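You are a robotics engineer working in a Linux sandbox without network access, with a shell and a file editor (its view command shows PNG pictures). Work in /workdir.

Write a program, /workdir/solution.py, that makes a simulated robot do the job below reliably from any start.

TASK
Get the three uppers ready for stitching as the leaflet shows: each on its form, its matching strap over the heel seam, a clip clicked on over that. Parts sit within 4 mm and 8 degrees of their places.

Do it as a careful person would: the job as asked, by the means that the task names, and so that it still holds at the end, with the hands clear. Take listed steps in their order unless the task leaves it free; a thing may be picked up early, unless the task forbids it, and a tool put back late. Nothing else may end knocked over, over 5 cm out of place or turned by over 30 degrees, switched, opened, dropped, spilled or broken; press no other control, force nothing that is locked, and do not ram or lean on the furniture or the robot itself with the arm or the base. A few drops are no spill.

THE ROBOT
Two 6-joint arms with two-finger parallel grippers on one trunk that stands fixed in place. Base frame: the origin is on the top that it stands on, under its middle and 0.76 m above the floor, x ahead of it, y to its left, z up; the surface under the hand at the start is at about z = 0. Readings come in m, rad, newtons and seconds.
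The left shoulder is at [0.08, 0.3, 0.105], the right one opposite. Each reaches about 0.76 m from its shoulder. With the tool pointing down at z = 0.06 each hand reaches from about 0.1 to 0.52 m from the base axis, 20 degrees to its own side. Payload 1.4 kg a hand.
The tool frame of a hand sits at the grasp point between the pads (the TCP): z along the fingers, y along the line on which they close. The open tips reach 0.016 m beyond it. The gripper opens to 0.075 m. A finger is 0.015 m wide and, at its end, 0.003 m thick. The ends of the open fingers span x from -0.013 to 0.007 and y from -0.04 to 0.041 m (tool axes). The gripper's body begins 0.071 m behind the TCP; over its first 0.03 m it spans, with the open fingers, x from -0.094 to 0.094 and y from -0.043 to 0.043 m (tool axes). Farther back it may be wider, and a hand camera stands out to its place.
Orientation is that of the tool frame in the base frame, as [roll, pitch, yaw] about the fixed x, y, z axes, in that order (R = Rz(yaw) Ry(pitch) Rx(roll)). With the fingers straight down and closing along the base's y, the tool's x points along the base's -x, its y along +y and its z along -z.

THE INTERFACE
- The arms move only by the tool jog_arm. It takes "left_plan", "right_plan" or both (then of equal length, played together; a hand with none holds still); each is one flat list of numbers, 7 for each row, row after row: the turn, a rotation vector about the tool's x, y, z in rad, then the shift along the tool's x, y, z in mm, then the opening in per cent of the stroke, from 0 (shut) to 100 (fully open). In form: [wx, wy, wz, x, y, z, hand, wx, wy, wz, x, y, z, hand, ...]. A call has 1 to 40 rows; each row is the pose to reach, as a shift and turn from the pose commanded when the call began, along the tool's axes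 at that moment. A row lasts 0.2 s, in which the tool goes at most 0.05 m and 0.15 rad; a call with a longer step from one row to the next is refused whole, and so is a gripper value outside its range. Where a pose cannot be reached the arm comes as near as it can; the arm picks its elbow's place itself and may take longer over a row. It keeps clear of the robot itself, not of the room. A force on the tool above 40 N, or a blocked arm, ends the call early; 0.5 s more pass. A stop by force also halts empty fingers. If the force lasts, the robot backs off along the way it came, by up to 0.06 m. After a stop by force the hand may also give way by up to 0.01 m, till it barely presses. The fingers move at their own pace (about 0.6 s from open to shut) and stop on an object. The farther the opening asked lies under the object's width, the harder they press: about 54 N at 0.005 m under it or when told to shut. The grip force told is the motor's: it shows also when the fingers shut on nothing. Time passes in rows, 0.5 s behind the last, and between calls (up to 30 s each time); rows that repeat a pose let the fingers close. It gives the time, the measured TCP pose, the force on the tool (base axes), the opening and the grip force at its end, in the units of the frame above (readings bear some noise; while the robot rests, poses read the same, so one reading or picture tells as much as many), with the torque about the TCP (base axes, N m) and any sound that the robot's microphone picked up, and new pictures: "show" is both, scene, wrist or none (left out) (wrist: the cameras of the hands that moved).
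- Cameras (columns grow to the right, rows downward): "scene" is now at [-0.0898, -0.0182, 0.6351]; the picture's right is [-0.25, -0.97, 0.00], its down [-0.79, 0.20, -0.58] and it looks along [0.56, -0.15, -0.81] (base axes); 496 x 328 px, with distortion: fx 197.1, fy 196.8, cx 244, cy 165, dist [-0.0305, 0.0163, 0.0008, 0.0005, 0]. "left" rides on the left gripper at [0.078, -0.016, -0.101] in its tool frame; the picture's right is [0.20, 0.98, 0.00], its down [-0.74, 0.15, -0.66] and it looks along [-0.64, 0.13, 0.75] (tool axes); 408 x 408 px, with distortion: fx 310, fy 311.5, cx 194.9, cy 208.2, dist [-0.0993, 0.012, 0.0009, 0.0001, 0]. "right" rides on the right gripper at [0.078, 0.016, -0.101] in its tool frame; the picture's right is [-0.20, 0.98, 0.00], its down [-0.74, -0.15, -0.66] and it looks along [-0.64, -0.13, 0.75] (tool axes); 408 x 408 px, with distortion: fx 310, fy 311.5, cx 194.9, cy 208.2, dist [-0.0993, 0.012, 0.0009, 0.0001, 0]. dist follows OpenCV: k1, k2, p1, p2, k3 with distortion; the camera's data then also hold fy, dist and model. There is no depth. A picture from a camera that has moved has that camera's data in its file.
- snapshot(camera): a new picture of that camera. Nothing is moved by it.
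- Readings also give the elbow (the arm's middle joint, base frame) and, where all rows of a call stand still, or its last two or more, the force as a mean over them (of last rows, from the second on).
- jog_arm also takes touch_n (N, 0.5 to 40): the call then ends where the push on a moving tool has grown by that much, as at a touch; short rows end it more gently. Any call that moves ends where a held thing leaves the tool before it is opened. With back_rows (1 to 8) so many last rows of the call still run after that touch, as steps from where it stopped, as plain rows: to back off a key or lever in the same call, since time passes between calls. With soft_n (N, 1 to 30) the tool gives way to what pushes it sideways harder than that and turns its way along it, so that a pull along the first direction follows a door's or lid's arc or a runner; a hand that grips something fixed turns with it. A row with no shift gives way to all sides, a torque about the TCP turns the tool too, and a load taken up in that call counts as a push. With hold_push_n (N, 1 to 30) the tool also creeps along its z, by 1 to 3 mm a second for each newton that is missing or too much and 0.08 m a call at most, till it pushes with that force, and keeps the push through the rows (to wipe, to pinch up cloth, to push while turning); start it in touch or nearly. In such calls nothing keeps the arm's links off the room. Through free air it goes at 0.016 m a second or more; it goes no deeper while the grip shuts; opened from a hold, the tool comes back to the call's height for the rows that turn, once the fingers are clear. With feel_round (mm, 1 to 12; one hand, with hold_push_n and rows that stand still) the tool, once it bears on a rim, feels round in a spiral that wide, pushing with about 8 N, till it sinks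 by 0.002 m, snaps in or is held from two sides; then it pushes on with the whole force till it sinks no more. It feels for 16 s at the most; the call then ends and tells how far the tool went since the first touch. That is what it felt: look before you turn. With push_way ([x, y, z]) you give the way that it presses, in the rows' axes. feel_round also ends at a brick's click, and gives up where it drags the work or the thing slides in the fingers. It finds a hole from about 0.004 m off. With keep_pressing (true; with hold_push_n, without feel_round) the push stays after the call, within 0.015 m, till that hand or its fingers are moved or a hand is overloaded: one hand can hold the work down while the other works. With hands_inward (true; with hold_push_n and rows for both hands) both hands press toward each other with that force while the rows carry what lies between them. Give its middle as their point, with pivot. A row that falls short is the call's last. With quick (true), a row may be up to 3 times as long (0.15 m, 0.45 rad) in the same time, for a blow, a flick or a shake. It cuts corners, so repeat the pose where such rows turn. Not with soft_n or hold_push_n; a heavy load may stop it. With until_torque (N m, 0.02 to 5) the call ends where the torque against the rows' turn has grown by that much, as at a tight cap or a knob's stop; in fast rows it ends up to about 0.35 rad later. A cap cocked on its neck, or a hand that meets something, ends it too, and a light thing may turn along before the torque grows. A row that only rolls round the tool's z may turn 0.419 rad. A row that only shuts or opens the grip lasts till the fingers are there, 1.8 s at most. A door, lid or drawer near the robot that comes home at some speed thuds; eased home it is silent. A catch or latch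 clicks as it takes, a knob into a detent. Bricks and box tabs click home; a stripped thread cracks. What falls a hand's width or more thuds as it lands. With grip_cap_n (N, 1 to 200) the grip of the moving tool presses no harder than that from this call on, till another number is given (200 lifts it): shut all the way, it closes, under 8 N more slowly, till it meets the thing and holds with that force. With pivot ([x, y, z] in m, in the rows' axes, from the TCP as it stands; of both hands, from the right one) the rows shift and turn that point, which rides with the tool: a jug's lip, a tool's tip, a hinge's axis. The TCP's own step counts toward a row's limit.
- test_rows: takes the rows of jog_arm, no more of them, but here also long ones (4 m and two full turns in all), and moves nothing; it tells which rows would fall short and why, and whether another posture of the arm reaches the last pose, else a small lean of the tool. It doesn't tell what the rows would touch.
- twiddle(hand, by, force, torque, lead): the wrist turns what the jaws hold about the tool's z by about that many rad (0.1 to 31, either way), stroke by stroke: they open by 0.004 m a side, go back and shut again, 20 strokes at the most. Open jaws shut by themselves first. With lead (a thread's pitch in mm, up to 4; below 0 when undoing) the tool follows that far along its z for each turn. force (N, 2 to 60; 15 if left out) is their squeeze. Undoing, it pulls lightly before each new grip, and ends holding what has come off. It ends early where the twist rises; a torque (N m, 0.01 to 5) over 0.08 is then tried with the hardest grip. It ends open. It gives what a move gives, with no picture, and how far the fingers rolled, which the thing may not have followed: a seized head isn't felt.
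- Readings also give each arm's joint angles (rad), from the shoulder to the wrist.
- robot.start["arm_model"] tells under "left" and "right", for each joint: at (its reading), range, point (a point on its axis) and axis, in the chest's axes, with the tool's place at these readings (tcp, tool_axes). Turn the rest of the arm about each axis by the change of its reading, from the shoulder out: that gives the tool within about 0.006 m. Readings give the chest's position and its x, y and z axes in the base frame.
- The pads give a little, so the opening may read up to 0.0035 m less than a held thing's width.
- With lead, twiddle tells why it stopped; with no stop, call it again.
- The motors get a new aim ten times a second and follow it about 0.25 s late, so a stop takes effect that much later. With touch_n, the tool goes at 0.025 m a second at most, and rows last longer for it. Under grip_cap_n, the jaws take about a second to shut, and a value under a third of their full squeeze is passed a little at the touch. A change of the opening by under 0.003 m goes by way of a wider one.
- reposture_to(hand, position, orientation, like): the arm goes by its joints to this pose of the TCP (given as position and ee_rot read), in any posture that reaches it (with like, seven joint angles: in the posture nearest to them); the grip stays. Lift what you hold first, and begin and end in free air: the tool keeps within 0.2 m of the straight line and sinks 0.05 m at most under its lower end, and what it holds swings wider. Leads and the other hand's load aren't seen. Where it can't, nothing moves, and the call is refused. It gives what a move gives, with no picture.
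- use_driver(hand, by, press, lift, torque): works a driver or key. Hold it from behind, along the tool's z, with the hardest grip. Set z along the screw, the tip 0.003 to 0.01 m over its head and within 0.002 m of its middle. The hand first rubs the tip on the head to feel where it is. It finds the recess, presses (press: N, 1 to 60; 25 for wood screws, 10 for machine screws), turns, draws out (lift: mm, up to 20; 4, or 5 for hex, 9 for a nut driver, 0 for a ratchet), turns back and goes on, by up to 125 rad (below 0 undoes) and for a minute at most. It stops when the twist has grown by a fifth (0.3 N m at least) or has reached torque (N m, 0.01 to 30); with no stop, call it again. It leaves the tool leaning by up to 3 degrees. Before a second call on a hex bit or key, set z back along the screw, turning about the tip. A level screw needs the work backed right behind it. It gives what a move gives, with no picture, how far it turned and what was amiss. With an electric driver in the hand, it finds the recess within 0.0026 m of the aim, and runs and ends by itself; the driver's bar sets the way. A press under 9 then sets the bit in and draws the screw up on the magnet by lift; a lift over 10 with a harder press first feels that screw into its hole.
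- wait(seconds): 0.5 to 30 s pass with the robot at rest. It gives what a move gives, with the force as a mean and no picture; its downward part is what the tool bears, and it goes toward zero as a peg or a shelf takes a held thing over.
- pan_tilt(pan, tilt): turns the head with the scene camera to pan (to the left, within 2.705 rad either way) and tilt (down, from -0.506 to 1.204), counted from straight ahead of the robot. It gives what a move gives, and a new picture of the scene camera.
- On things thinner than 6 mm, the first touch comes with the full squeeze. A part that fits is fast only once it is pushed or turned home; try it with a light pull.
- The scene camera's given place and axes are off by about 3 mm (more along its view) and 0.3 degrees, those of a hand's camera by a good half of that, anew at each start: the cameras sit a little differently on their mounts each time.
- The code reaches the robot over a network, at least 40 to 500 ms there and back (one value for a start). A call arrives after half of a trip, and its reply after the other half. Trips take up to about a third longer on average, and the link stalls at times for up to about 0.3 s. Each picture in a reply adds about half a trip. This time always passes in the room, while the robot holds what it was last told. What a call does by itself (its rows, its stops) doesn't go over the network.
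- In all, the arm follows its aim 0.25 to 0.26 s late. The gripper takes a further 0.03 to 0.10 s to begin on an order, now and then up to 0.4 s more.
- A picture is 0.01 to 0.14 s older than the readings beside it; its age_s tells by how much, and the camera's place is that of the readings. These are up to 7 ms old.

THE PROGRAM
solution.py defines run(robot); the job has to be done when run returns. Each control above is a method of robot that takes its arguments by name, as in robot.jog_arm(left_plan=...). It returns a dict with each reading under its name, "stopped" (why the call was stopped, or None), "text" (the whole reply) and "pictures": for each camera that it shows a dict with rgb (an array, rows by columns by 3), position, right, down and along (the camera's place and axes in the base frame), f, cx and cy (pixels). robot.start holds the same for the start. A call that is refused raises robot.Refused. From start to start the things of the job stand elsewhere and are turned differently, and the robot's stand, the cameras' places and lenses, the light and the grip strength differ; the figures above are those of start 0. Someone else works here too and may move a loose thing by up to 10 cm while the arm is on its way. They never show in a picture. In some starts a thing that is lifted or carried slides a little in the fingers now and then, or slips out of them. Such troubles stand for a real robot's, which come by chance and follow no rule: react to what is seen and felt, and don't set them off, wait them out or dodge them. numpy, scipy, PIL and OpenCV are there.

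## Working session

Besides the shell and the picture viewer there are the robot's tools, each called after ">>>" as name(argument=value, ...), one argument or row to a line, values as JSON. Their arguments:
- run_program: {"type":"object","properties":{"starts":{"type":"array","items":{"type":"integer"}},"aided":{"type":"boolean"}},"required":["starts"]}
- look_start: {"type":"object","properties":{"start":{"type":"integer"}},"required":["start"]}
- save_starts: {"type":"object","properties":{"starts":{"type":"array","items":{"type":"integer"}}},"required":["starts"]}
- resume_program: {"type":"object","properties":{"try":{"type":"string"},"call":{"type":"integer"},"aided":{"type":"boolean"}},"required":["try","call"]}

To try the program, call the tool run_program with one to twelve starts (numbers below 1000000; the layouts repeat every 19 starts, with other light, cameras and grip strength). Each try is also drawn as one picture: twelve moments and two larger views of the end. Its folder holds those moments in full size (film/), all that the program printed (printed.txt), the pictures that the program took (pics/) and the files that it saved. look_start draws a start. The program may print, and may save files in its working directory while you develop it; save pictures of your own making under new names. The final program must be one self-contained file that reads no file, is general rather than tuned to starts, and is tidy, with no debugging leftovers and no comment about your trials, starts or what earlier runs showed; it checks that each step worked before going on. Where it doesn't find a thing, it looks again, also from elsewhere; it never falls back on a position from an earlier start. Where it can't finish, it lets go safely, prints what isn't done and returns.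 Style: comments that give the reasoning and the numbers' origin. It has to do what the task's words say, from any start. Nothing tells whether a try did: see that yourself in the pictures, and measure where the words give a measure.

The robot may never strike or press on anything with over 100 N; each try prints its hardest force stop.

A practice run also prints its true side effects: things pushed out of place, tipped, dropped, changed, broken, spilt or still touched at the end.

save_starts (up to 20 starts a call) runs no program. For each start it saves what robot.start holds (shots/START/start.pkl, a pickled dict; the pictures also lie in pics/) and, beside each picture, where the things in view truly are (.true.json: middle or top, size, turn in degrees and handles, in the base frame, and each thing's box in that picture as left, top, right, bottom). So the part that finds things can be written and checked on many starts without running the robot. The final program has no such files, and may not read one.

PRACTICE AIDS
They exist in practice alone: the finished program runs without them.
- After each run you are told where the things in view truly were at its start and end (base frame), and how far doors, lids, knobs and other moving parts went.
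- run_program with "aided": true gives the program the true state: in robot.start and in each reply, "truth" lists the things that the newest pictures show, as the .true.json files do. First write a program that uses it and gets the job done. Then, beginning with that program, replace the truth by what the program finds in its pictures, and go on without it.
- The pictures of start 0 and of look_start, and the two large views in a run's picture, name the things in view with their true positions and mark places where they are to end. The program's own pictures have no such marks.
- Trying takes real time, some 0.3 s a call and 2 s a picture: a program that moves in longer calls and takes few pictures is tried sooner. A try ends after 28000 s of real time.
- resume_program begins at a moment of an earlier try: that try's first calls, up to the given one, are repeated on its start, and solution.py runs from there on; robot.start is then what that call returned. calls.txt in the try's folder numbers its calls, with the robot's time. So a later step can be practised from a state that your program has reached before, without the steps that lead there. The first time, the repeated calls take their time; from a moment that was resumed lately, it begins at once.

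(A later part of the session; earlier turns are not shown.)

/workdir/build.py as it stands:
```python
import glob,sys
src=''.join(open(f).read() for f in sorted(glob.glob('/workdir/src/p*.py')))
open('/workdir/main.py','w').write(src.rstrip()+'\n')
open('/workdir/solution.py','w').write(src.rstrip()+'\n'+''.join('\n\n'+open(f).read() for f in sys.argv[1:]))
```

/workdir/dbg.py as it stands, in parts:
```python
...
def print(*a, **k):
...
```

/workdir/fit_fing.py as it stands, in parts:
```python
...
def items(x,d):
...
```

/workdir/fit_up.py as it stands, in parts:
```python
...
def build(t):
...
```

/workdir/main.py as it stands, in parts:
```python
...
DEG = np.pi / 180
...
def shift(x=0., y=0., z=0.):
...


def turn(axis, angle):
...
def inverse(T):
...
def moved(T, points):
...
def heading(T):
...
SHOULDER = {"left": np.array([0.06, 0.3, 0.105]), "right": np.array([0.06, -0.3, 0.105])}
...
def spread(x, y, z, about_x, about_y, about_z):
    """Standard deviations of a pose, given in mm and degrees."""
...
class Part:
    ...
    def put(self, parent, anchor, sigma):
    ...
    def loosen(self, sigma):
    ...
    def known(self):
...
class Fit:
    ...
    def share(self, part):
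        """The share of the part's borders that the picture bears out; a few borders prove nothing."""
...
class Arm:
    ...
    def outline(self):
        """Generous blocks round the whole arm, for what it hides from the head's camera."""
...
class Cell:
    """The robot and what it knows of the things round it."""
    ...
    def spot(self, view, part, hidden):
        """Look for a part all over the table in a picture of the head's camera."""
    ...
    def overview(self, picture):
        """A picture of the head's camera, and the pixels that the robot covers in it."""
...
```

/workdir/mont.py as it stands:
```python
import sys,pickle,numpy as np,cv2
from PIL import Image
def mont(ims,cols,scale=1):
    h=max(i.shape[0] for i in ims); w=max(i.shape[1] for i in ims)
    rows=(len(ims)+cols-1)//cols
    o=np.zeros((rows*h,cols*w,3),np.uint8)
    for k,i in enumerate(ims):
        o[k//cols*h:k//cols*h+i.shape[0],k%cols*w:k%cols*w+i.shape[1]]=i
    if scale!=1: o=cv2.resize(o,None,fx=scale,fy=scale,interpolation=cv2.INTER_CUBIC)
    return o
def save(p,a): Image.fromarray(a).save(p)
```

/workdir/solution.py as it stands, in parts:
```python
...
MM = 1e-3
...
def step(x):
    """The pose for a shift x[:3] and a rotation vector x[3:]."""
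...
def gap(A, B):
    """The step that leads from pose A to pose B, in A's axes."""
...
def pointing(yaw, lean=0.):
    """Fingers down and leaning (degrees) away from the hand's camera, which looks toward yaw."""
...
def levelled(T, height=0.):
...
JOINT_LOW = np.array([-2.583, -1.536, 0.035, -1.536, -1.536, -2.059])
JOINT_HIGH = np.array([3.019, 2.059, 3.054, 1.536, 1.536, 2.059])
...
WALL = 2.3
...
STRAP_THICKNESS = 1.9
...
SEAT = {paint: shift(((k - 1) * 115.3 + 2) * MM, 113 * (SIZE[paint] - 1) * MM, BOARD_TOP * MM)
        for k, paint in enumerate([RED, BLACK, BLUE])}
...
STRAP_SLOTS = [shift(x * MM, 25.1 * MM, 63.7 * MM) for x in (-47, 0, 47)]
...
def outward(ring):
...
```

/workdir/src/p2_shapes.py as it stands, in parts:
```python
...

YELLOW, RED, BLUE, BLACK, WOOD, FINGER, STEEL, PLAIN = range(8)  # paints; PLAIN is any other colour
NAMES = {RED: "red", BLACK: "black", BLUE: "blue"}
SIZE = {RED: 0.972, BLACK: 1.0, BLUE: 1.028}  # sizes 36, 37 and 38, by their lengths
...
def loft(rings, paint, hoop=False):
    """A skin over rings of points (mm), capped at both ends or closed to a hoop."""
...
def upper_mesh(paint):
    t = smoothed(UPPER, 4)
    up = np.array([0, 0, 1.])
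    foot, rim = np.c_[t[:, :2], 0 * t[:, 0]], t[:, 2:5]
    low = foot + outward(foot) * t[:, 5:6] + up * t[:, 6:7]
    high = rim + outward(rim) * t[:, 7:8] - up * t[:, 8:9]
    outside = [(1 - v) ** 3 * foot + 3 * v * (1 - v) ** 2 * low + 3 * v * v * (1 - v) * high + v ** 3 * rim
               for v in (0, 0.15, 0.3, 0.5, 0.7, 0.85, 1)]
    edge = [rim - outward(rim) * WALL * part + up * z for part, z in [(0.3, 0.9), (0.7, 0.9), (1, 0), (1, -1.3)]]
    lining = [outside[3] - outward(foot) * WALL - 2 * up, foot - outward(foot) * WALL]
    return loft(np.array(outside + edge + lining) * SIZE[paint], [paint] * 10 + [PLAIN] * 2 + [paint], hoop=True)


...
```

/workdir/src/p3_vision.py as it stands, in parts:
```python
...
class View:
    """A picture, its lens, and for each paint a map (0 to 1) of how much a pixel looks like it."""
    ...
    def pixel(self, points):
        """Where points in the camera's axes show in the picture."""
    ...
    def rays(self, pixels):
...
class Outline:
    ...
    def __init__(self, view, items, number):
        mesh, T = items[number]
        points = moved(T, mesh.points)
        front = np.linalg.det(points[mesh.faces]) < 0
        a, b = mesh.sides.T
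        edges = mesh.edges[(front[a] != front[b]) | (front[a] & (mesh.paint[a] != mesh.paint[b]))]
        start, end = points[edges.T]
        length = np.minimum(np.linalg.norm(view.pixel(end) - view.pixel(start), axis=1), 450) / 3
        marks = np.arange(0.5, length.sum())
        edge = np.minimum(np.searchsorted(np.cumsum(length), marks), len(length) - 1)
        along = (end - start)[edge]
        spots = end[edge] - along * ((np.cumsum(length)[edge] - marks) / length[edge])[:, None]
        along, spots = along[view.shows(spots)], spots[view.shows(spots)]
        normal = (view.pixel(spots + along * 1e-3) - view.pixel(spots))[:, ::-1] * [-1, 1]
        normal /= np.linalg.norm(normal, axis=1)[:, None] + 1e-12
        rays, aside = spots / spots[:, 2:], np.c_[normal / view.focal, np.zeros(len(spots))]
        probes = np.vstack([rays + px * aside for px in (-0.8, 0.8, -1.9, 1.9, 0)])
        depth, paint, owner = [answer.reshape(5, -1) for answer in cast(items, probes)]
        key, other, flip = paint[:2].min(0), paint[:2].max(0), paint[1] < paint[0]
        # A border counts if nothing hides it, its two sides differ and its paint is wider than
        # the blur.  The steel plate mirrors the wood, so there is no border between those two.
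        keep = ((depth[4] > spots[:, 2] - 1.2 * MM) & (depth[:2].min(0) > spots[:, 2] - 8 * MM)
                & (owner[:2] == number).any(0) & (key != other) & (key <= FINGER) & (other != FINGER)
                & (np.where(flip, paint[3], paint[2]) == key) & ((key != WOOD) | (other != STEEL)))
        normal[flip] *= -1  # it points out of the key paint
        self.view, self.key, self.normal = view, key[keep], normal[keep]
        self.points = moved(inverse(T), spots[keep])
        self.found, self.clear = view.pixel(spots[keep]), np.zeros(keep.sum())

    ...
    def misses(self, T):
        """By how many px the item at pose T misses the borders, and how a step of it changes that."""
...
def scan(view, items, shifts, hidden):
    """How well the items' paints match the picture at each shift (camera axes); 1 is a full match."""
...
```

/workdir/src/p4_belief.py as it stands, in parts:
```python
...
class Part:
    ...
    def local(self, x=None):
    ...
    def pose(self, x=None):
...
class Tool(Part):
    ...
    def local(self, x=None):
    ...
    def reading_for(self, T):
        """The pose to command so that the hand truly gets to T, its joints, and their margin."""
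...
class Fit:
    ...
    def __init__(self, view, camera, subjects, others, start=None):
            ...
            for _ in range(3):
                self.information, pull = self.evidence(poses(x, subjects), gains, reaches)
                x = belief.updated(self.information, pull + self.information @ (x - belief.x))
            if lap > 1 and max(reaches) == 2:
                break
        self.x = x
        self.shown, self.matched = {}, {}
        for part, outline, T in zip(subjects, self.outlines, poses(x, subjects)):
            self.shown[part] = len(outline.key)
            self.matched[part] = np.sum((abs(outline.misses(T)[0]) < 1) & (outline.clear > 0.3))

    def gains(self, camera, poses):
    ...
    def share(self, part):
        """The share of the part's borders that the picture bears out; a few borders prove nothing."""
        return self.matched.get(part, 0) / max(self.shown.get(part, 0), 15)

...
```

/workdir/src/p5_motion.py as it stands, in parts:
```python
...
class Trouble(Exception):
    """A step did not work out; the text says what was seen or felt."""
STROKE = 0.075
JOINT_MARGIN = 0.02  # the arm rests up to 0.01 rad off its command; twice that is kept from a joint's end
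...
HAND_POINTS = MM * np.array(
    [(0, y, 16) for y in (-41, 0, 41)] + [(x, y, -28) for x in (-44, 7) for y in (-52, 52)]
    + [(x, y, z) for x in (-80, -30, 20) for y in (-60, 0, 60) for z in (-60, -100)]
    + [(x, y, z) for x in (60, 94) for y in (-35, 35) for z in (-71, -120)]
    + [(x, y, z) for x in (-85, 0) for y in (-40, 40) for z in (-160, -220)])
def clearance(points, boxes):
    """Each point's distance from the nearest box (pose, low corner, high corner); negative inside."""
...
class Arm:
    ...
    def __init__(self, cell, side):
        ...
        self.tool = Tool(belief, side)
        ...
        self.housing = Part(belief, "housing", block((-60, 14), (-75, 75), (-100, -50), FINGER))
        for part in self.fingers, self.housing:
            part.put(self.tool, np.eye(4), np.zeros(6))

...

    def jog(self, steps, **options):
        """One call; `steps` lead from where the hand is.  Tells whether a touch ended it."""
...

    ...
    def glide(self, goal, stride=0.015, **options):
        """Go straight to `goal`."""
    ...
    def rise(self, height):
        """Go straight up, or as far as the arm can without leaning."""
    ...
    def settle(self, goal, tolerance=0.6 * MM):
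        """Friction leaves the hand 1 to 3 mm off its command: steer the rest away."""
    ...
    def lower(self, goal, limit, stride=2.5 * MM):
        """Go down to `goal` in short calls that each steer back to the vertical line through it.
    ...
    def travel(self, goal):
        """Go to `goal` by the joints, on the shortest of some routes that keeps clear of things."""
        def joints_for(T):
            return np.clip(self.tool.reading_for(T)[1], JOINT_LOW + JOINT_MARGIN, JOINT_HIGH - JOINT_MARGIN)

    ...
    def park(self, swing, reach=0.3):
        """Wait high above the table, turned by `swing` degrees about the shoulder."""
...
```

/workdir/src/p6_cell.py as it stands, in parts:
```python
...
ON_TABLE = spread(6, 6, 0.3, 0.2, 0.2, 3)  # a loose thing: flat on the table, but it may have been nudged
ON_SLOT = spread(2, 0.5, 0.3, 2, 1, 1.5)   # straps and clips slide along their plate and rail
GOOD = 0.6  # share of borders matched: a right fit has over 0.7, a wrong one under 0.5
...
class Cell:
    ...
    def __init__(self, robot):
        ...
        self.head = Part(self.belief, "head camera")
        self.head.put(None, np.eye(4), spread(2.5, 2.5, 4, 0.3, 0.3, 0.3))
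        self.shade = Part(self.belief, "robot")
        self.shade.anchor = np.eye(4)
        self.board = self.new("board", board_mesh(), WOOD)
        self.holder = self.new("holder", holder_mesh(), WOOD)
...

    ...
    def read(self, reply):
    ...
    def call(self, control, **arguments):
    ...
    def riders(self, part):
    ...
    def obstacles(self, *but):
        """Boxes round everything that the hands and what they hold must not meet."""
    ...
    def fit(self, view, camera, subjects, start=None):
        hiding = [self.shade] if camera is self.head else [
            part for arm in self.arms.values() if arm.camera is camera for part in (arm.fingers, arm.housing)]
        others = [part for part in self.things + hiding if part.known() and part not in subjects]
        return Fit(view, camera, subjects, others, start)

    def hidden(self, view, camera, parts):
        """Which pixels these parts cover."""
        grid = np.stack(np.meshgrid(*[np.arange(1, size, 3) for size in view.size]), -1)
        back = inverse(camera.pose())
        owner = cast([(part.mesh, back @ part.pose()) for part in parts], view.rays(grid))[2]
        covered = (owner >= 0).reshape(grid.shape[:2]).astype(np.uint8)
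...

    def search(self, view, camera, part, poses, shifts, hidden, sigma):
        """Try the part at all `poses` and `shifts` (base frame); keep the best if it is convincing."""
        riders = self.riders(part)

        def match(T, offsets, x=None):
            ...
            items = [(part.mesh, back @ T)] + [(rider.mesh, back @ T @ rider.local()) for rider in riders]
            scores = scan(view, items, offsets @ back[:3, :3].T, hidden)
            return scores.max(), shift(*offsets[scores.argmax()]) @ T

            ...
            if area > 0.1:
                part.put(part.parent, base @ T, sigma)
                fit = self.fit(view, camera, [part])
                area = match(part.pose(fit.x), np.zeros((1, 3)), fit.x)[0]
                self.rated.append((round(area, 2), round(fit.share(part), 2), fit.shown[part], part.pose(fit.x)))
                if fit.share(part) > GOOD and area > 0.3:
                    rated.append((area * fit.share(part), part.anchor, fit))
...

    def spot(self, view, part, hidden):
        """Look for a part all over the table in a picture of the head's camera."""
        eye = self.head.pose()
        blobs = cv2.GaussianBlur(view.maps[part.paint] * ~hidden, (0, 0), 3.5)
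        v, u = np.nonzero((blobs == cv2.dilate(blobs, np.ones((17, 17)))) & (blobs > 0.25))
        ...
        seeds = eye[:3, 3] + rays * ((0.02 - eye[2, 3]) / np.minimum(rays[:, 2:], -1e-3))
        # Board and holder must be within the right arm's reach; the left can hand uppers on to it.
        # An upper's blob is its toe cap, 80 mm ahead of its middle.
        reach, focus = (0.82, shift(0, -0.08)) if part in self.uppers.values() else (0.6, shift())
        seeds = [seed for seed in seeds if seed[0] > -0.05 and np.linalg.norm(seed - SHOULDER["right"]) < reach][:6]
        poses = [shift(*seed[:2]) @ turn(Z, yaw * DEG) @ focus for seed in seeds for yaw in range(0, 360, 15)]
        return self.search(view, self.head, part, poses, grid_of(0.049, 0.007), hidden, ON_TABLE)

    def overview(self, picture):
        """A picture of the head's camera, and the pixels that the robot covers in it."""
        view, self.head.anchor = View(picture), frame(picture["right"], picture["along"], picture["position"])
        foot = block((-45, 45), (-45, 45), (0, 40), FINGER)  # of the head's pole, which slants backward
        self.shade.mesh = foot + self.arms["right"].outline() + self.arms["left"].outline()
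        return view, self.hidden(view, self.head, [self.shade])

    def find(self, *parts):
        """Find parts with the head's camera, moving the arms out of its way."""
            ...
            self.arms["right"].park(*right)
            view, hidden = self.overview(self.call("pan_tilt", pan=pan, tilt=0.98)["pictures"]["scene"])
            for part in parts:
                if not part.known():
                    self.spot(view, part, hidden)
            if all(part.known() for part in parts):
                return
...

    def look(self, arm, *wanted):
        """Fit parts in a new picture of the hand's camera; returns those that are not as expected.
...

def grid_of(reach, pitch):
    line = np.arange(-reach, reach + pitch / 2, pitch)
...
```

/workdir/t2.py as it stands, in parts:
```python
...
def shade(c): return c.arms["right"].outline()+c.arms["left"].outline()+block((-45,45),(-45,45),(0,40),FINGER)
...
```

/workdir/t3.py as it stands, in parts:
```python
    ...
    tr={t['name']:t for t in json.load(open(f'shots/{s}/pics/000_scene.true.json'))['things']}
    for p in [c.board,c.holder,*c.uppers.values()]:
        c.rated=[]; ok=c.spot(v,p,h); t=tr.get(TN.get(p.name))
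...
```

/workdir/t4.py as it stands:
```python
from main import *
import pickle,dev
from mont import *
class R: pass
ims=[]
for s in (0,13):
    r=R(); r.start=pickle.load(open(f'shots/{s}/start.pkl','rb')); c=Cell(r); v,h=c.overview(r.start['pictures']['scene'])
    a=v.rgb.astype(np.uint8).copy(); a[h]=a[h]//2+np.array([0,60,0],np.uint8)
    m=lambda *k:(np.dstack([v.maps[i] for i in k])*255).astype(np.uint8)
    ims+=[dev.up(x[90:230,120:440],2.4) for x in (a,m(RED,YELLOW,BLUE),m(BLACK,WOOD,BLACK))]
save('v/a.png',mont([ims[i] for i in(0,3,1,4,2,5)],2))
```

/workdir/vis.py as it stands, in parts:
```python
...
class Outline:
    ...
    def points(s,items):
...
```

```bash
cd /workdir; cat > t5.py <<'E'
from main import *
import pickle,json,sys,time
class R: pass
TN={'holder':'strap holder','red upper':'red moulded upper','black upper':'black moulded upper','blue upper':'blue moulded upper'}
for s,n in [(4,'black upper'),(14,'black upper'),(11,'blue upper'),(11,'red upper'),(2,'holder'),(4,'holder'),(8,'holder')]:
    r=R(); r.start=pickle.load(open(f'shots/{s}/start.pkl','rb')); c=Cell(r); v,h=c.overview(r.start['pictures']['scene']); out=[]; t0=time.time()
    tr={t['name']:t for t in json.load(open(f'shots/{s}/pics/000_scene.true.json'))['things']}
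    p=[p for p in c.things if p.name==n][0]; c.spot(v,p,h); t=tr[TN[n]]
    print(s,n,[(float(x[0]),float(x[1]),((x[3][:2,3]-t['centre'][:2])*1e3).round().tolist(),round((heading(x[3])/DEG-t['yaw']+180)%360-180)) for x in c.rated])
E
python3 t5.py
```

```text
4 black upper [(0.38, 0.17, [106.0, 5.0], 178), (0.33, 0.21, [105.0, 22.0], -167), (0.26, 0.13, [130.0, -7.0], 161), (0.24, 0.17, [103.0, 32.0], -155), (0.17, 0.14, [130.0, -25.0], 148)]
14 black upper [(0.32, 0.27, [102.0, 31.0], 179), (0.37, 0.38, [112.0, 18.0], 166), (0.28, 0.22, [136.0, 8.0], 148), (0.21, 0.25, [98.0, 44.0], -167), (0.12, 0.24, [130.0, -10.0], 134)]
11 blue upper [(0.6, 0.71, [3.0, 6.0], -1), (0.53, 0.76, [5.0, -1.0], -2), (0.52, 0.77, [0.0, 15.0], 1), (0.27, 0.34, [8.0, -9.0], -16), (0.13, 0.28, [-28.0, 18.0], 29)]
11 red upper [(0.45, 0.96, [4.0, -0.0], 0), (0.12, 0.27, [6.0, 140.0], -56), (0.11, 0.27, [-10.0, 154.0], -41)]
2 holder [(0.55, 0.97, [3.0, -2.0], 180), (0.52, 0.97, [3.0, -2.0], 0), (0.55, 0.94, [3.0, -2.0], 179), (0.56, 0.97, [3.0, -2.0], -1), (0.5, 0.94, [4.0, -1.0], 1)]
4 holder [(0.36, 0.93, [-2.0, -2.0], 2), (0.38, 0.9, [2.0, -3.0], 0), (0.38, 0.93, [1.0, -3.0], -180), (0.36, 0.97, [-2.0, -2.0], -178), (0.21, 0.4, [-12.0, -13.0], -162)]
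8 holder [(0.38, 0.96, [3.0, 1.0], -180), (0.39, 0.96, [3.0, -0.0], 180), (0.35, 0.9, [3.0, -3.0], 0), (0.35, 0.9, [3.0, -4.0], 0), (0.37, 0.96, [-3.0, -6.0], -179)]
```

```bash
cd /workdir/src; python3 - <<'E'
p='p6_cell.py'; s=open(p).read()
s=s.replace('''"""Try the part at all `poses` and `shifts` (base frame); keep the best if it is convincing."""''','''"""Try the part at all `poses` and `shifts` (its own axes); keep the best if it is convincing."""''')
s=s.replace('''            scores = scan(view, items, offsets @ back[:3, :3].T, hidden)
            return scores.max(), shift(*offsets[scores.argmax()]) @ T''','''            scores = scan(view, items, offsets @ (back @ T)[:3, :3].T, hidden)
            return scores.max(), T @ shift(*offsets[scores.argmax()])''')
a=s.index("        # Board and holder must be within"); b=s.index("    def overview(")
s=s[:a]+'''        # Board and holder must be within the right arm's reach; the left can hand uppers on to it.
        reach = 0.82 if part in self.uppers.values() else 0.6
        seeds = [seed for seed in seeds if seed[0] > -0.05 and np.linalg.norm(seed - SHOULDER["right"]) < reach][:5]
        # The blob may lie anywhere on the part.
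        poses = [shift(*seed[:2]) @ turn(Z, yaw * DEG) for seed in seeds for yaw in range(0, 360, 15)]
        return self.search(view, self.head, part, poses, grid_of(*part.mesh.points.max(0)[:2]), hidden, ON_TABLE)

'''+s[b:]
a=s.index("def grid_of(")
s=s[:a]+'''def grid_of(x, y):
    """Some 400 shifts that cover so much to either side."""
    pitch = np.sqrt(x * y) / 10
    return np.array([(a, b, 0) for a in np.arange(-x, x + pitch / 2, pitch) for b in np.arange(-y, y + pitch / 2, pitch)])


'''
s=s.replace("        self.head.put(None, np.eye(4), spread(2.5, 2.5, 4, 0.3, 0.3, 0.3))\n","")
s=s.replace('''                if not part.known():
                    self.spot(view, part, hidden)
''','''                if not part.known() and self.spot(view, part, hidden):
                    part.loosen(ON_TABLE)  # this camera's place is itself some millimetres off
''')
s=s.replace("if fit.share(part) > GOOD and area > 0.3:","if fit.share(part) > GOOD and area > 0.35:")
open(p,'w').write(s)
E
cd ..; python3 build.py dbg.py; export OMP_NUM_THREADS=1; sed -i 's/abs((heading(T)\/DEG-t\[.yaw.\]+180)%360-180)<10/abs((heading(T)\/DEG-t["yaw"]+90)%(180 if p is c.holder else 360)-90)<10/' t3.py; python3 t3.py 1 2 4 5 7 8 > v/o1 & python3 t3.py 10 11 12 14 16 18 > v/o2; wait; cat v/o1 v/o2 | sed 's/  */ /g'
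```

```text
1 boa+ 0.45,1.00,57/0.25,0.34,62|hol! - /0.51,1.00,30|red 0.13,0.27,4 /0.09,0.27,7 |bla+ 0.67,1.00,27/- |blu+ 0.67,0.99,70/0.14,0.12,48 26
2 boa+ 0.35,1.00,48/0.21,0.55,49|hol+ 0.56,0.94,33/- |red 0.20,0.47,9 /0.21,0.40,9 |bla+ 0.45,0.94,32/- |blu+ 0.49,0.96,55/0.14,0.52,61 24
4 boa+ 0.71,1.00,90/0.36,0.21,95|hol+ 0.39,0.93,30/0.23,0.07,1 |red - /- |bla - /0.37,0.21,24|blu+ 0.65,0.98,42/- 22
5 boa+ 0.65,0.99,89/0.31,0.40,94|hol+ 0.41,1.00,19/0.29,0.71,21|red - /- |bla - /0.34,0.26,23|blu+ 0.45,0.94,35/- 24
7 boa+ 0.58,1.00,67/0.30,0.33,61|hol+ 0.38,0.67,13/0.30,0.40,14|red - /- |bla+ 0.64,0.89,18/- |blu+ 0.52,0.97,58/0.23,0.56,25 20
8 boa+ 0.55,1.00,73/0.33,0.30,71|hol+ 0.39,0.96,27/- |red - /- |bla+ 0.50,1.00,27/- |blu+ 0.42,0.97,39/- 19
10 boa+ 0.57,1.00,97/0.29,0.24,102|hol 0.35,1.00,21/0.17,0.82,17|red 0.24,0.87,14/0.20,0.53,14|bla+ 0.37,0.85,34/- |blu 0.34,0.89,37/- 29
11 boa+ 0.48,0.98,47/0.12,0.40,52|hol! - /0.54,0.97,31|red+ 0.47,0.92,24/0.12,0.27,13|bla - /0.35,0.35,17|blu+ 0.59,0.74,27/0.13,0.28,40 25
12 boa+ 0.71,0.99,86/0.37,0.31,85|hol+ 0.44,1.00,24/- |red - /- |bla+ 0.55,0.86,29/0.09,0.29,17|blu+ 0.70,0.98,55/0.31,0.38,56 23
14 boa+ 0.60,1.00,57/0.21,0.41,63|hol 0.31,0.94,18/0.30,0.35,17|red - /- |bla - /0.37,0.27,22|blu+ 0.55,0.95,38/0.13,0.22,27 21
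16 boa+ 0.73,1.00,89/0.31,0.24,88|hol 0.28,0.94,16/0.25,0.80,14|red - /- |bla+ 0.43,0.89,28/- |blu+ 0.60,0.98,59/0.04,0.22,23 22
18 boa+ 0.51,0.98,49/0.22,0.38,52|hol - /0.26,0.52,21|red 0.09,0.07,1 /- |bla - /0.28,0.41,17|blu+ 0.42,0.94,48/- 19
```

```bash
cd /workdir; sed -i 's/for s in (0,13)/for s in (4,14,11,18)/; s/ims+=.*/ims+=[dev.up(x[110:260,130:320],2) for x in (a,m(BLACK,WOOD,BLACK))]/; s/mont(\[ims.*/mont(ims,4))/' t4.py; python3 t4.py
```

```text
(no output)
```

View /workdir/v/a.png

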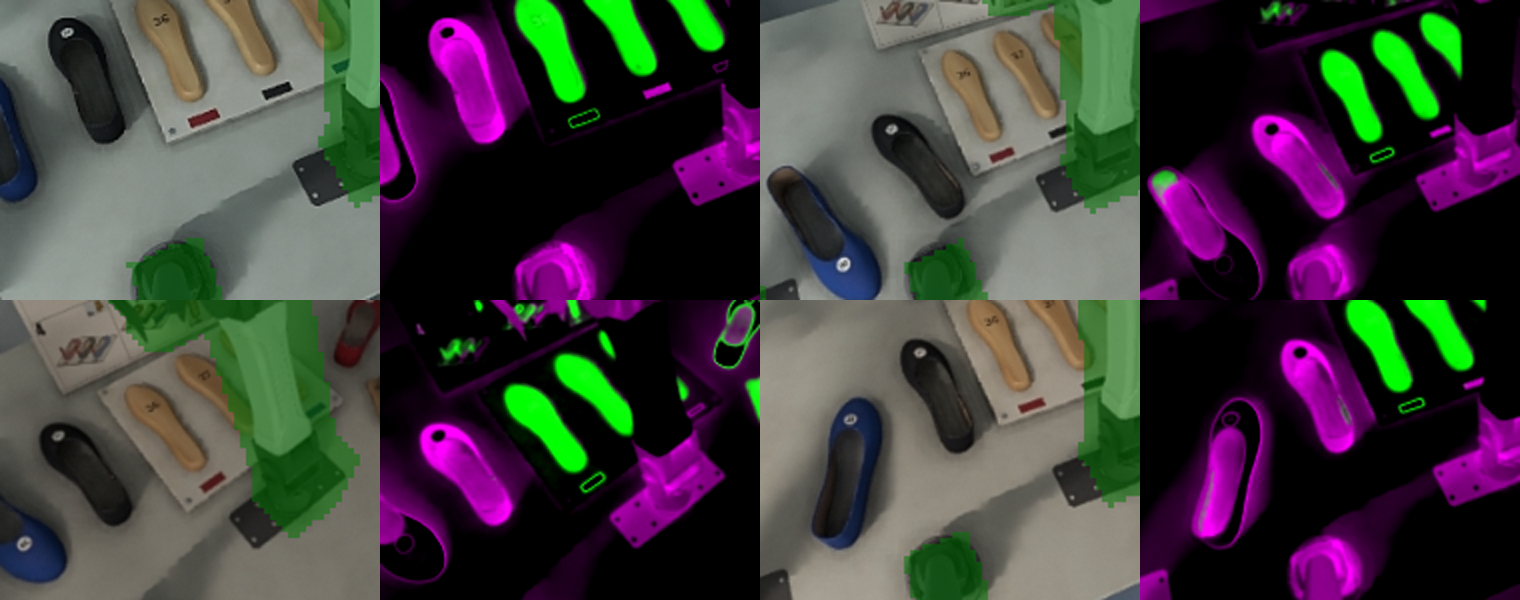

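```bash
cd /workdir/src; python3 - <<'E'
p='p2_shapes.py'; s=open(p).read()
s=s.replace("YELLOW, RED, BLUE, BLACK, WOOD, FINGER, STEEL, PLAIN = range(8)  # paints; PLAIN is any other colour",
"""# Paints.  UNSURE may look like wood or black: the holder's mirroring plate, and the tan, shaded
# inside of an upper.  PLAIN is any other colour.
YELLOW, RED, BLUE, BLACK, WOOD, FINGER, UNSURE, PLAIN = range(8)""").replace("STEEL","UNSURE")
s=s.replace('''    return loft(np.array(outside + edge + lining) * SIZE[paint], [paint] * 10 + [PLAIN] * 2 + [paint], hoop=True)
''','''    shell = loft(np.array(outside + edge + lining) * SIZE[paint], [paint] * 10 + [UNSURE] * 2 + [paint], hoop=True)
    return shell + loft([lining[1][::2] * SIZE[paint] + up * z for z in (0, 0.1)], UNSURE)
''')
open(p,'w').write(s)
p='p3_vision.py'; s=open(p).read()
s=s.replace("the blur.  The steel plate mirrors the wood, so there is no border between those two.","the blur.")
s=s.replace("STEEL","UNSURE")
s=s.replace("        self.points = moved(inverse(T), spots[keep])\n","        self.points, self.sure = moved(inverse(T), spots[keep]), ((key != BLACK) | (other != UNSURE))[keep]\n")
s=s.replace("ring &= ~own & (paint != UNSURE)","ring &= ~own & ((paint != UNSURE) | (key < BLACK))")
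open(p,'w').write(s)
p='p4_belief.py'; s=open(p).read()
s=s.replace('''            self.shown[part] = len(outline.key)
            self.matched[part] = np.sum((abs(outline.misses(T)[0]) < 1) & (outline.clear > 0.3))
''','''            matched = (abs(outline.misses(T)[0]) < 1) & (outline.clear > 0.3)
            self.shown[part], self.matched[part] = np.sum(matched | outline.sure), np.sum(matched)
''')
open(p,'w').write(s)
E
cd ..; python3 build.py dbg.py; export OMP_NUM_THREADS=1; sed -i 's/for p in \[c.board,c.holder,\*c.uppers.values()\]/for p in [c.uppers[BLACK]]/' t3.py; python3 t3.py 0 1 2 3 4 5 6 7 8 9 > v/o1 & python3 t3.py 10 11 12 13 14 15 16 17 18 > v/o2; wait; cat v/o1 v/o2 | sed 's/  */ /g' | paste - - -
```

```text
0 bla+ 0.61,1.00,21/- 5	1 bla+ 0.72,1.00,27/- 5	2 bla+ 0.58,1.00,30/0.17,0.27,9 5
3 bla+ 0.76,1.00,27/0.11,0.93,14 4	4 bla+ 0.79,1.00,24/0.42,0.88,16 4	5 bla+ 0.66,1.00,25/0.41,0.87,14 5
6 bla+ 0.62,1.00,23/- 4	7 bla+ 0.70,1.00,16/- 4	8 bla+ 0.66,1.00,27/0.14,0.40,12 5
9 bla+ 0.65,1.00,34/- 4	10 bla+ 0.54,1.00,29/- 5	11 bla+ 0.72,1.00,16/0.44,0.40,12 4
12 bla+ 0.78,1.00,25/0.12,0.53,15 4	13 bla+ 0.78,1.00,34/- 4	14 bla 0.70,0.53,8 /0.48,0.40,11 5
15 bla+ 0.68,1.00,22/- 4	16 bla+ 0.71,1.00,25/0.13,0.27,12 4	17 bla+ 0.67,1.00,27/0.05,0.33,12 4
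18 bla+ 0.70,0.93,14/0.39,0.40,12 4		
```

```bash
cd /workdir/src; python3 - <<'E'
p='p3_vision.py'; s=open(p).read()
a=s.index("        # A border counts if nothing hides it"); b=s.index("        self.found, self.clear = view.pixel(spots[keep])")
s=s[:a]+'''        # A border counts if nothing hides it, its two sides differ and its paint is wider than the
        # blur.  Black beside something unsure may or may not show a border.
        behind = np.where(flip, paint[3], paint[2])
        sure = (behind == key) & ((other != UNSURE) | (key < BLACK))
        keep = ((depth[4] > spots[:, 2] - 1.2 * MM) & (depth[:2].min(0) > spots[:, 2] - 8 * MM)
                & (owner[:2] == number).any(0) & (key != other) & (key <= FINGER) & (other != FINGER)
                & (sure | (key == BLACK)))
        normal[flip] *= -1  # it points out of the key paint
        self.view, self.key, self.normal, self.sure = view, key[keep], normal[keep], sure[keep]
        self.points = moved(inverse(T), spots[keep])
'''+s[b:]
open(p,'w').write(s)
p='p4_belief.py'; s=open(p).read()
s=s.replace("max(self.shown.get(part, 0), 15)","max(self.shown.get(part, 0), 12)")
open(p,'w').write(s)
p='p5_motion.py'; s=open(p).read()
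s=s.replace('''    def jog(self''','''    def within_reach(self, T):
        """The pose itself or, since the wrist cannot bend far enough higher up, with the fingers leant outward."""
        across = np.cross(T[:3, 3] - SHOULDER[self.side], [0, 0, 1])
        across = T[:3, :3].T @ across / np.linalg.norm(across)
        leant = (T @ step(np.r_[0, 0, 0, across * lean * DEG]) for lean in range(0, 46, 3))
        return next((pose for pose in leant if self.margin(pose) > 0), T)

    def jog(self''')
s=s.replace("return np.clip(self.tool.reading_for(T)[1], JOINT_LOW + JOINT_MARGIN, JOINT_HIGH - JOINT_MARGIN)","joints = self.tool.reading_for(self.within_reach(T))[1]\n            return np.clip(joints, JOINT_LOW + JOINT_MARGIN, JOINT_HIGH - JOINT_MARGIN)")
open(p,'w').write(s)
p='p6_cell.py'; s=open(p).read()
s=s.replace('''                part.put(part.parent, base @ T, sigma)
                fit = self.fit(view, camera, [part])
''','''                if sigma is not None:
                    part.put(part.parent, base @ T, sigma)
                fit = self.fit(view, camera, [part], inverse(camera.pose()) @ T if sigma is None else None)
''')
s=s.replace('''keep the best if it is convincing."""''','''keep the best if it is convincing.

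        Without a `sigma` for the part's new pose, the part is where it was and the camera is not."""''')
s=s.replace("def search(self, view, camera, part, poses, shifts, hidden, sigma):","def search(self, view, camera, part, poses, shifts, sigma):")
s=s.replace("        riders = self.riders(part)\n","        riders, hidden = self.riders(part), self.hidden(view, camera)\n")
s=s.replace('''        hiding = [self.shade] if camera is self.head else [
            part for arm in self.arms.values() if arm.camera is camera for part in (arm.fingers, arm.housing)]
        others = [part for part in self.things + hiding if''','''        others = [part for part in self.things + camera.blinds if''')
s=s.replace('''    def hidden(self, view, camera, parts):
        """Which pixels these parts cover."""''','''    def hidden(self, view, camera):
        """Which pixels the robot itself covers."""''').replace("for part in parts], view.rays(grid))","for part in camera.blinds], view.rays(grid))")
s=s.replace("        self.shade.anchor = np.eye(4)\n","        self.shade.anchor, self.head.blinds = np.eye(4), [self.shade]\n")
s=s.replace("def spot(self, view, part, hidden):","def spot(self, view, part):").replace("view.maps[part.paint] * ~hidden","view.maps[part.paint] * ~self.hidden(view, self.head)").replace("[:2]), hidden, ON_TABLE)","[:2]), ON_TABLE)")
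s=s.replace('''        """A picture of the head's camera, and the pixels that the robot covers in it."""
''','''        """The view of the head's camera, with the robot as it stands in it."""
''').replace("return view, self.hidden(view, self.head, [self.shade])","return view").replace("view, hidden = self.overview(","view = self.overview(").replace("self.spot(view, part, hidden)","self.spot(view, part)")
open(p,'w').write(s)
p='p5_motion.py'; s=open(p).read()
s=s.replace('''        for part in self.fingers, self.housing:
''','''        self.camera.blinds = [self.fingers, self.housing]
        for part in self.camera.blinds:
''')
open(p,'w').write(s)
E
cat > p7_job.py <<'E'
# ---------------------------------------------------------------------------------- the job

# A strap's fold rests on the rim, half a wall in from the heel's outside and 0.7 mm more, since
# the wall curves away under its edges.  The clip rests on the fold.
HOOK = {paint: shift(-1.8 * MM * size, (-120.2 * size + WALL / 2 + 0.7) * MM, 56.1 * MM * size)
        for paint, size in SIZE.items()}
CLIP_SEAT = shift(z=STRAP_THICKNESS * MM)
IN_HAND_UPPER = spread(0.5, 2, 2, 2, 1.5, 1.5)
IN_HAND_SMALL = spread(1, 0.3, 1, 1.5, 1.5, 1.5)
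SEATED = spread(0.7, 0.7, 0.15, 0.1, 0.1, 0.4)
LET_GO = spread(1.5, 1, 1.5, 2, 3, 2)


def up(T, height):
    return shift(z=height) @ T


def upper_grips(upper):
    """Across the waist, the tips 15 mm over the foot, the camera behind the heel or the toe."""
    return [shift(0.5 * MM, -0.035 * SIZE[upper.paint], 0.031) @ pointing(yaw, lean)
            for yaw in (90, -90) for lean in (8, 0, 16, -8, 22)]


def pinches(height):
    """Across a strap's or clip's thickness, the middle of the pads' last 12 mm at this height of it."""
    return [shift(z=height) @ pointing(yaw, lean) @ shift(1.5 * MM, 0, -10 * MM)
            for yaw in (0, 180) for lean in (10, 5, 15, 0, 20, -5, 25, -10)]


STRAP_GRIPS, CLIP_GRIPS = pinches(-4.5 * MM), pinches(9.5 * MM)


class Job:
    def __init__(self, robot):
        self.cell = Cell(robot)
        self.right, self.left = self.cell.arms["right"], self.cell.arms["left"]

    def ease(self, arm, part, grip, places, lift):
        """How easily the arm can hold the part so at all these places and `lift` above; below 0: not."""
        poses = [T @ grip for T in places]
        margin = arm.margin(*poses, *[up(T, lift) for T in poses])
        if margin < 0:
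            return margin
        points = np.array([moved(T, HAND_POINTS[7:]) for T in poses])
        return min(margin, 0.15, 5 * clearance(points, self.cell.obstacles(part)).min() + 0.02)

    def best_grip(self, arm, part, grips, places, lift):
        eases = [self.ease(arm, part, grip, places, lift) - 1e-3 * k for k, grip in enumerate(grips)]
        return grips[np.argmax(eases)] if max(eases) > 0 else None

    def locate(self, arm, part, sigma, turns=(-16, -8, 0, 8, 16)):
        """Look at a thing on the table; if it is not as expected, search within 5 cm."""
        cell = self.cell
        part.loosen(sigma)
        if len(turns) == 5 and not cell.look(arm, part):
            return True
        poses = [part.pose() @ turn(Z, angle * DEG) for angle in turns]
        return cell.search(cell.view, arm.camera, part, poses, grid_of(0.05, 0.05), sigma)

    def calibrate(self):
        """Views of the bolted board from several sides reveal the right arm's errors."""
        cell, arm = self.cell, self.right
        cell.board.loosen(spread(4, 4, 0.1, 0.05, 0.05, 0.5))
        seen = 0
        for yaw, x, y in [(90, 0, -0.05), (130, 0.06, -0.04), (175, 0.06, -0.06), (60, -0.12, -0.05),
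                          (5, -0.05, -0.05), (50, 0.02, -0.1)]:
            arm.travel(cell.board.pose() @ shift(x, y, 0.13) @ pointing(yaw, 12))
            if seen:
                seen += not cell.look(arm, cell.board)
            else:
                cell.view = View(cell.call("snapshot", camera=arm.side)["pictures"][arm.side])
                poses = [cell.board.pose() @ turn(Z, angle * DEG) for angle in range(-9, 10, 3)]
                seen += cell.search(cell.view, arm.camera, cell.board, poses, grid_of(0.04, 0.04), None)
        if seen < 3:
            raise Trouble("the hand's camera does not see the board")

    def close_on(self, arm, part, flat):
        """Shut the fingers and take the part into the hand; the pads centre it along its axis `flat`."""
        arm.grip(0)
        if abs(arm.width - part.thickness) > 0.5 * part.thickness:
            raise Trouble(f"the fingers closed to {arm.width / MM:.1f} mm on the {part.name}")
        hold = inverse(arm.tool.pose()) @ part.pose()
        hold[1, 3] = 0
        axis = hold[:3, flat] * np.sign(hold[1, flat])
        hold[:3, :3] = step(np.r_[0, 0, 0, np.cross(axis, [0, 1, 0])])[:3, :3] @ hold[:3, :3]
        arm.held = part
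        part.put(arm.tool, hold, IN_HAND_UPPER if flat == X else IN_HAND_SMALL)

    def check_hold(self, arm, *near):
        part = arm.held
        part.loosen(IN_HAND_UPPER if part.thickness > 0.02 else IN_HAND_SMALL)
        wrong = self.cell.look(arm, part, *near)
        print("hold", part.name, gap(np.eye(4), part.anchor)[:3] * 1e3, self.cell.belief.x[part.slots] * [1e3, 1e3, 1e3, 57, 57, 57], [p.name for p in wrong])

    def let_go(self, arm, parent, opening, sigma):
        part, arm.held = arm.held, None
        part.put(parent, inverse(parent.pose()) @ part.pose() if parent else levelled(part.pose()), sigma)
        arm.grip(opening)

    def take_upper(self, arm, upper, grips, place):
        for _ in range(5):
            grip = self.best_grip(arm, upper, grips, [upper.pose(), place], 0.02)
            if grip is None:
                raise Trouble(f"no way to hold the {upper.name}")
            hover = up(upper.pose() @ grip, 0.065)
            arm.opening = STROKE
            arm.travel(hover)
            if not self.locate(arm, upper, ON_TABLE):
                self.cell.find(upper)
            elif np.linalg.norm(gap(hover, up(upper.pose() @ grip, 0.065))[:3]) < 0.02:
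                break
        else:
            raise Trouble(f"the {upper.name} is not where it was seen")
        arm.settle(arm.within_reach(up(upper.pose() @ grip, 0.035)), 2 * MM)
        arm.glide(upper.pose() @ grip, touch_n=12)
        self.locate(arm, upper, ON_TABLE)
        arm.settle(upper.pose() @ grip, 1.5 * MM)
        self.close_on(arm, upper, X)
        arm.rise(0.03)
        self.check_hold(arm)

    def seat_upper(self, upper):
        cell, arm = self.cell, self.right
        seat = SEAT[upper.paint]
        self.take_upper(arm, upper, upper_grips(upper), cell.board.pose() @ seat)

        def goal(height):
            return up(cell.board.pose() @ seat @ inverse(upper.local()), height)

        arm.travel(goal(0.035))
        self.check_hold(arm)
        arm.settle(goal(0.018), 1 * MM)
        self.check_hold(arm)
        arm.settle(goal(0.016), 1 * MM)
        arm.lower(goal(-1 * MM), 8, stride=4 * MM)
        self.let_go(arm, cell.board, STROKE, spread(2, 2, 2, 1.5, 2, 1.5))
        arm.rise(0.05)
        wrong = cell.look(arm, upper)
        print("seated", upper.name, gap(seat, upper.local()) * [1e3, 1e3, 1e3, 57, 57, 57], [p.name for p in wrong])
        upper.put(cell.board, levelled(upper.local(), seat[2, 3]), SEATED)

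    def survey_holder(self):
        cell, arm, holder = self.cell, self.right, self.cell.holder
        views = [holder.pose() @ turn(Z, side * DEG) @ shift(-0.05, 0, 0.13) @ pointing(0, 10) for side in (0, 180)]
        arm.travel(max(views, key=lambda T: arm.margin(arm.within_reach(T))))
        cell.look(arm)
        if not self.locate(arm, holder, ON_TABLE, (-10, 0, 10, 170, 180, 190)):
            raise Trouble("holder")
        slide = np.outer(np.arange(-20, 21) * MM, [1, 0, 0])
        for strap in cell.straps.values():
            strap.put(holder, None, ON_SLOT)
            cell.search(cell.view, arm.camera, strap, [holder.pose() @ slot for slot in STRAP_SLOTS], slide, ON_SLOT)

    def take_small(self, part, grip):
        cell, arm = self.cell, self.right
        arm.opening = 0.022
        arm.travel(up(part.pose() @ grip, 0.04))
        base = part.parent
        base.loosen(ON_TABLE if base is cell.holder else SEATED)
        print("above", part.name, [p.name for p in cell.look(arm, part, base, *cell.riders(base))])
        arm.settle(up(part.pose() @ grip, 0.014), 1 * MM)
        print("near", part.name, [p.name for p in cell.look(arm, part, base, *cell.riders(base))])
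        arm.lower(part.pose() @ grip, 8, stride=4 * MM)
        arm.settle(part.pose() @ grip)
        self.close_on(arm, part, Y)
        arm.rise(0.05)
        self.check_hold(arm)

    def hang(self, strap, upper):
        cell, arm = self.cell, self.right

        def goal(height, out=0.):
            return upper.pose() @ HOOK[upper.paint] @ shift(0, -out, height) @ inverse(strap.local())

        arm.travel(goal(0.057, 0.006))
        upper.loosen(SEATED)
        self.check_hold(arm, upper)
        arm.settle(goal(0.028, 0.004), 1.5 * MM)
        self.check_hold(arm, upper)
        arm.settle(goal(0.027))
        self.check_hold(arm, upper)
        print("lower", arm.lower(goal(1.5 * MM), 6), gap(goal(0), arm.tool.pose()) * [1e3, 1e3, 1e3, 57, 57, 57])
        self.let_go(arm, upper, 0.02, LET_GO)
        arm.rise(0.025)
        wrong = cell.look(arm, strap, upper)
        print("hung", strap.name, gap(HOOK[upper.paint], strap.local()) * [1e3, 1e3, 1e3, 57, 57, 57], [p.name for p in wrong])

    def fit_strap(self, strap):
        cell, arm = self.cell, self.right
        hooks = {upper: upper.pose() @ HOOK[upper.paint] for upper in cell.uppers.values() if not cell.riders(upper)}
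        own = cell.uppers[strap.paint]
        grip = self.best_grip(arm, strap, STRAP_GRIPS, [strap.pose(), hooks[own]], 0.028)
        if grip is None:
            for upper in sorted(hooks, key=lambda upper: abs(hooks[upper][1, 3] - SHOULDER["right"][1])):
                grip = self.best_grip(arm, strap, STRAP_GRIPS, [strap.pose(), hooks[upper]], 0.028)
                if grip is not None and self.best_grip(arm, strap, STRAP_GRIPS, [hooks[upper], hooks[own]], 0.028) is not None:
                    break
            else:
                raise Trouble("no way for the strap")
            self.take_small(strap, grip)
            self.hang(strap, upper)
            grip = self.best_grip(arm, strap, STRAP_GRIPS, [strap.pose(), hooks[own]], 0.028)
        self.take_small(strap, grip)
        self.hang(strap, own)

    def fit_clip(self, clip, upper):
        cell, arm = self.cell, self.right
        strap = cell.straps[upper.paint]
        seats = [upper.pose() @ HOOK[upper.paint] @ CLIP_SEAT @ turn(Z, way) for way in (0, np.pi)]
        ease, k, j = max((self.ease(arm, clip, grip, [clip.pose(), seat], 0.022) - 1e-3 * j, k, j)
                         for k, seat in enumerate(seats) for j, grip in enumerate(CLIP_GRIPS))
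        self.take_small(clip, CLIP_GRIPS[j])

        def goal(height):
            return upper.pose() @ HOOK[upper.paint] @ CLIP_SEAT @ turn(Z, k * np.pi) @ shift(z=height) @ inverse(clip.local())

        arm.travel(goal(0.035))
        upper.loosen(SEATED)
        self.check_hold(arm, upper, strap)
        arm.settle(goal(0.02))
        self.check_hold(arm, upper, strap)
        print("push", arm.lower(goal(-3 * MM), 25, stride=2 * MM), gap(goal(0), arm.tool.pose()) * [1e3, 1e3, 1e3, 57, 57, 57])
        self.let_go(arm, upper, 0.02, LET_GO)
        arm.rise(0.03)
        wrong = cell.look(arm, clip, strap, upper)
        print("clipped", gap(HOOK[upper.paint] @ CLIP_SEAT @ turn(Z, k * np.pi), clip.local()) * [1e3, 1e3, 1e3, 57, 57, 57], [p.name for p in wrong])


def run(robot):
    job = Job(robot)
    cell = job.cell
    cell.find(cell.board, cell.holder, *cell.uppers.values())
    job.calibrate()
    for paint in (BLACK, BLUE, RED):
        job.seat_upper(cell.uppers[paint])
    job.survey_holder()
    for paint in (RED, BLACK, BLUE):
        job.fit_strap(cell.straps[paint])
    for clip, paint in zip(cell.clips, (RED, BLACK, BLUE)):
        job.fit_clip(clip, cell.uppers[paint])
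    job.right.park(-50)
E
cd ..; python3 build.py dbg.py; python3 -c "import main"
```

```text
(no output)
```

>>> run_program(
  starts=[3],
)

```text
start 3: the program crashed; ended at 55 s after 7 calls; force stops 0; side effects: none; picture: runs/008_start3/film.png
truly, at the start (base frame, m): red moulded upper middle [0.319, -0.593, 0.027], turned -167.0 degrees; red folded strap middle [0.198, -0.572, 0.043], turned -93.0 degrees; black moulded upper middle [0.309, 0.016, 0.028], turned -93.0 degrees; black folded strap middle [0.202, -0.478, 0.043], turned -93.0 degrees; blue moulded upper middle [0.229, 0.157, 0.029], turned -96.0 degrees; blue folded strap middle [0.2, -0.525, 0.043], turned -93.0 degrees; binding clip middle [0.152, -0.476, 0.04], turned -93.0 degrees; binding clip middle [0.15, -0.523, 0.04], turned -93.0 degrees; binding clip middle [0.148, -0.57, 0.04], turned -93.0 degrees; leaflet middle [0.549, -0.221, 0.135], turned -92.0 degrees; white bow middle [0.4, 0.475, 0.005], turned -82.0 degrees; parts rest middle [0.25, 0.512, 0.008], turned -90.0 degrees; steel shank middle [0.19, 0.47, 0.017], turned -90.0 degrees; right insole middle [0.245, 0.55, 0.017], turned -90.0 degrees; strap holder middle [0.175, -0.524, 0.032], turned -93.0 degrees
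truly, at the end (base frame, m): red moulded upper middle [0.319, -0.593, 0.027], turned -167.0 degrees; black moulded upper middle [0.309, 0.016, 0.028], turned -93.0 degrees; black folded strap middle [0.202, -0.478, 0.043], turned -93.0 degrees; blue moulded upper middle [0.229, 0.157, 0.029], turned -96.0 degrees; blue folded strap middle [0.2, -0.525, 0.043], turned -93.0 degrees; parts rest middle [0.25, 0.512, 0.008], turned -90.0 degrees; white bow middle [0.4, 0.475, 0.005], turned -82.0 degrees; leaflet middle [0.549, -0.221, 0.135], turned -92.0 degrees; strap holder middle [0.175, -0.524, 0.032], turned -93.0 degrees
ecent call last):
  File "solution.py", line 1265, in run
    try: _run0(robot)
         ~~~~~^^^^^^^
  File "solution.py", line 1214, in run
    job.calibrate()
    ~~~~~~~~~~~~~^^
  File "solution.py", line 1052, in calibrate
    cell.view = View(cell.call("snapshot", camera=arm.side)["pictures"][arm.side])
                     ~~~~~~~~~^^^^^^^^^^^^^^^^^^^^^^^^^^^^^
  File "solution.py", line 1247, in _call
    r = _call0(self, control, **k); _LOG.append((control, k, dict(r)))
  File "solution.py", line 862, in call
    self.read(getattr(self.robot, control)(**arguments))
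    ~~~~~~~~~^^^^^^^^^^^^^^^^^^^^^^^^^^^^^^^^^^^^^^^^^^^
  File "solution.py", line 859, in read
    arm.read(reply)
    ~~~~~~~~^^^^^^^
  File "solution.py", line 677, in read
    self.reading = shift(*reply[self.side + "_position"])
                          ~~~~~^^^^^^^^^^^^^^^^^^^^^^^^^
KeyError: 'right_position'

Traceback (most recent call last):
  File "solution.py", line 1270, in run
    print('calls', len(_LOG), 'cpu', round(_tm.process_time()-t), 'time', _CELL.reply['time'])
                                                                          ~~~~~~~~~~~^^^^^^^^
KeyError: 'time'
```

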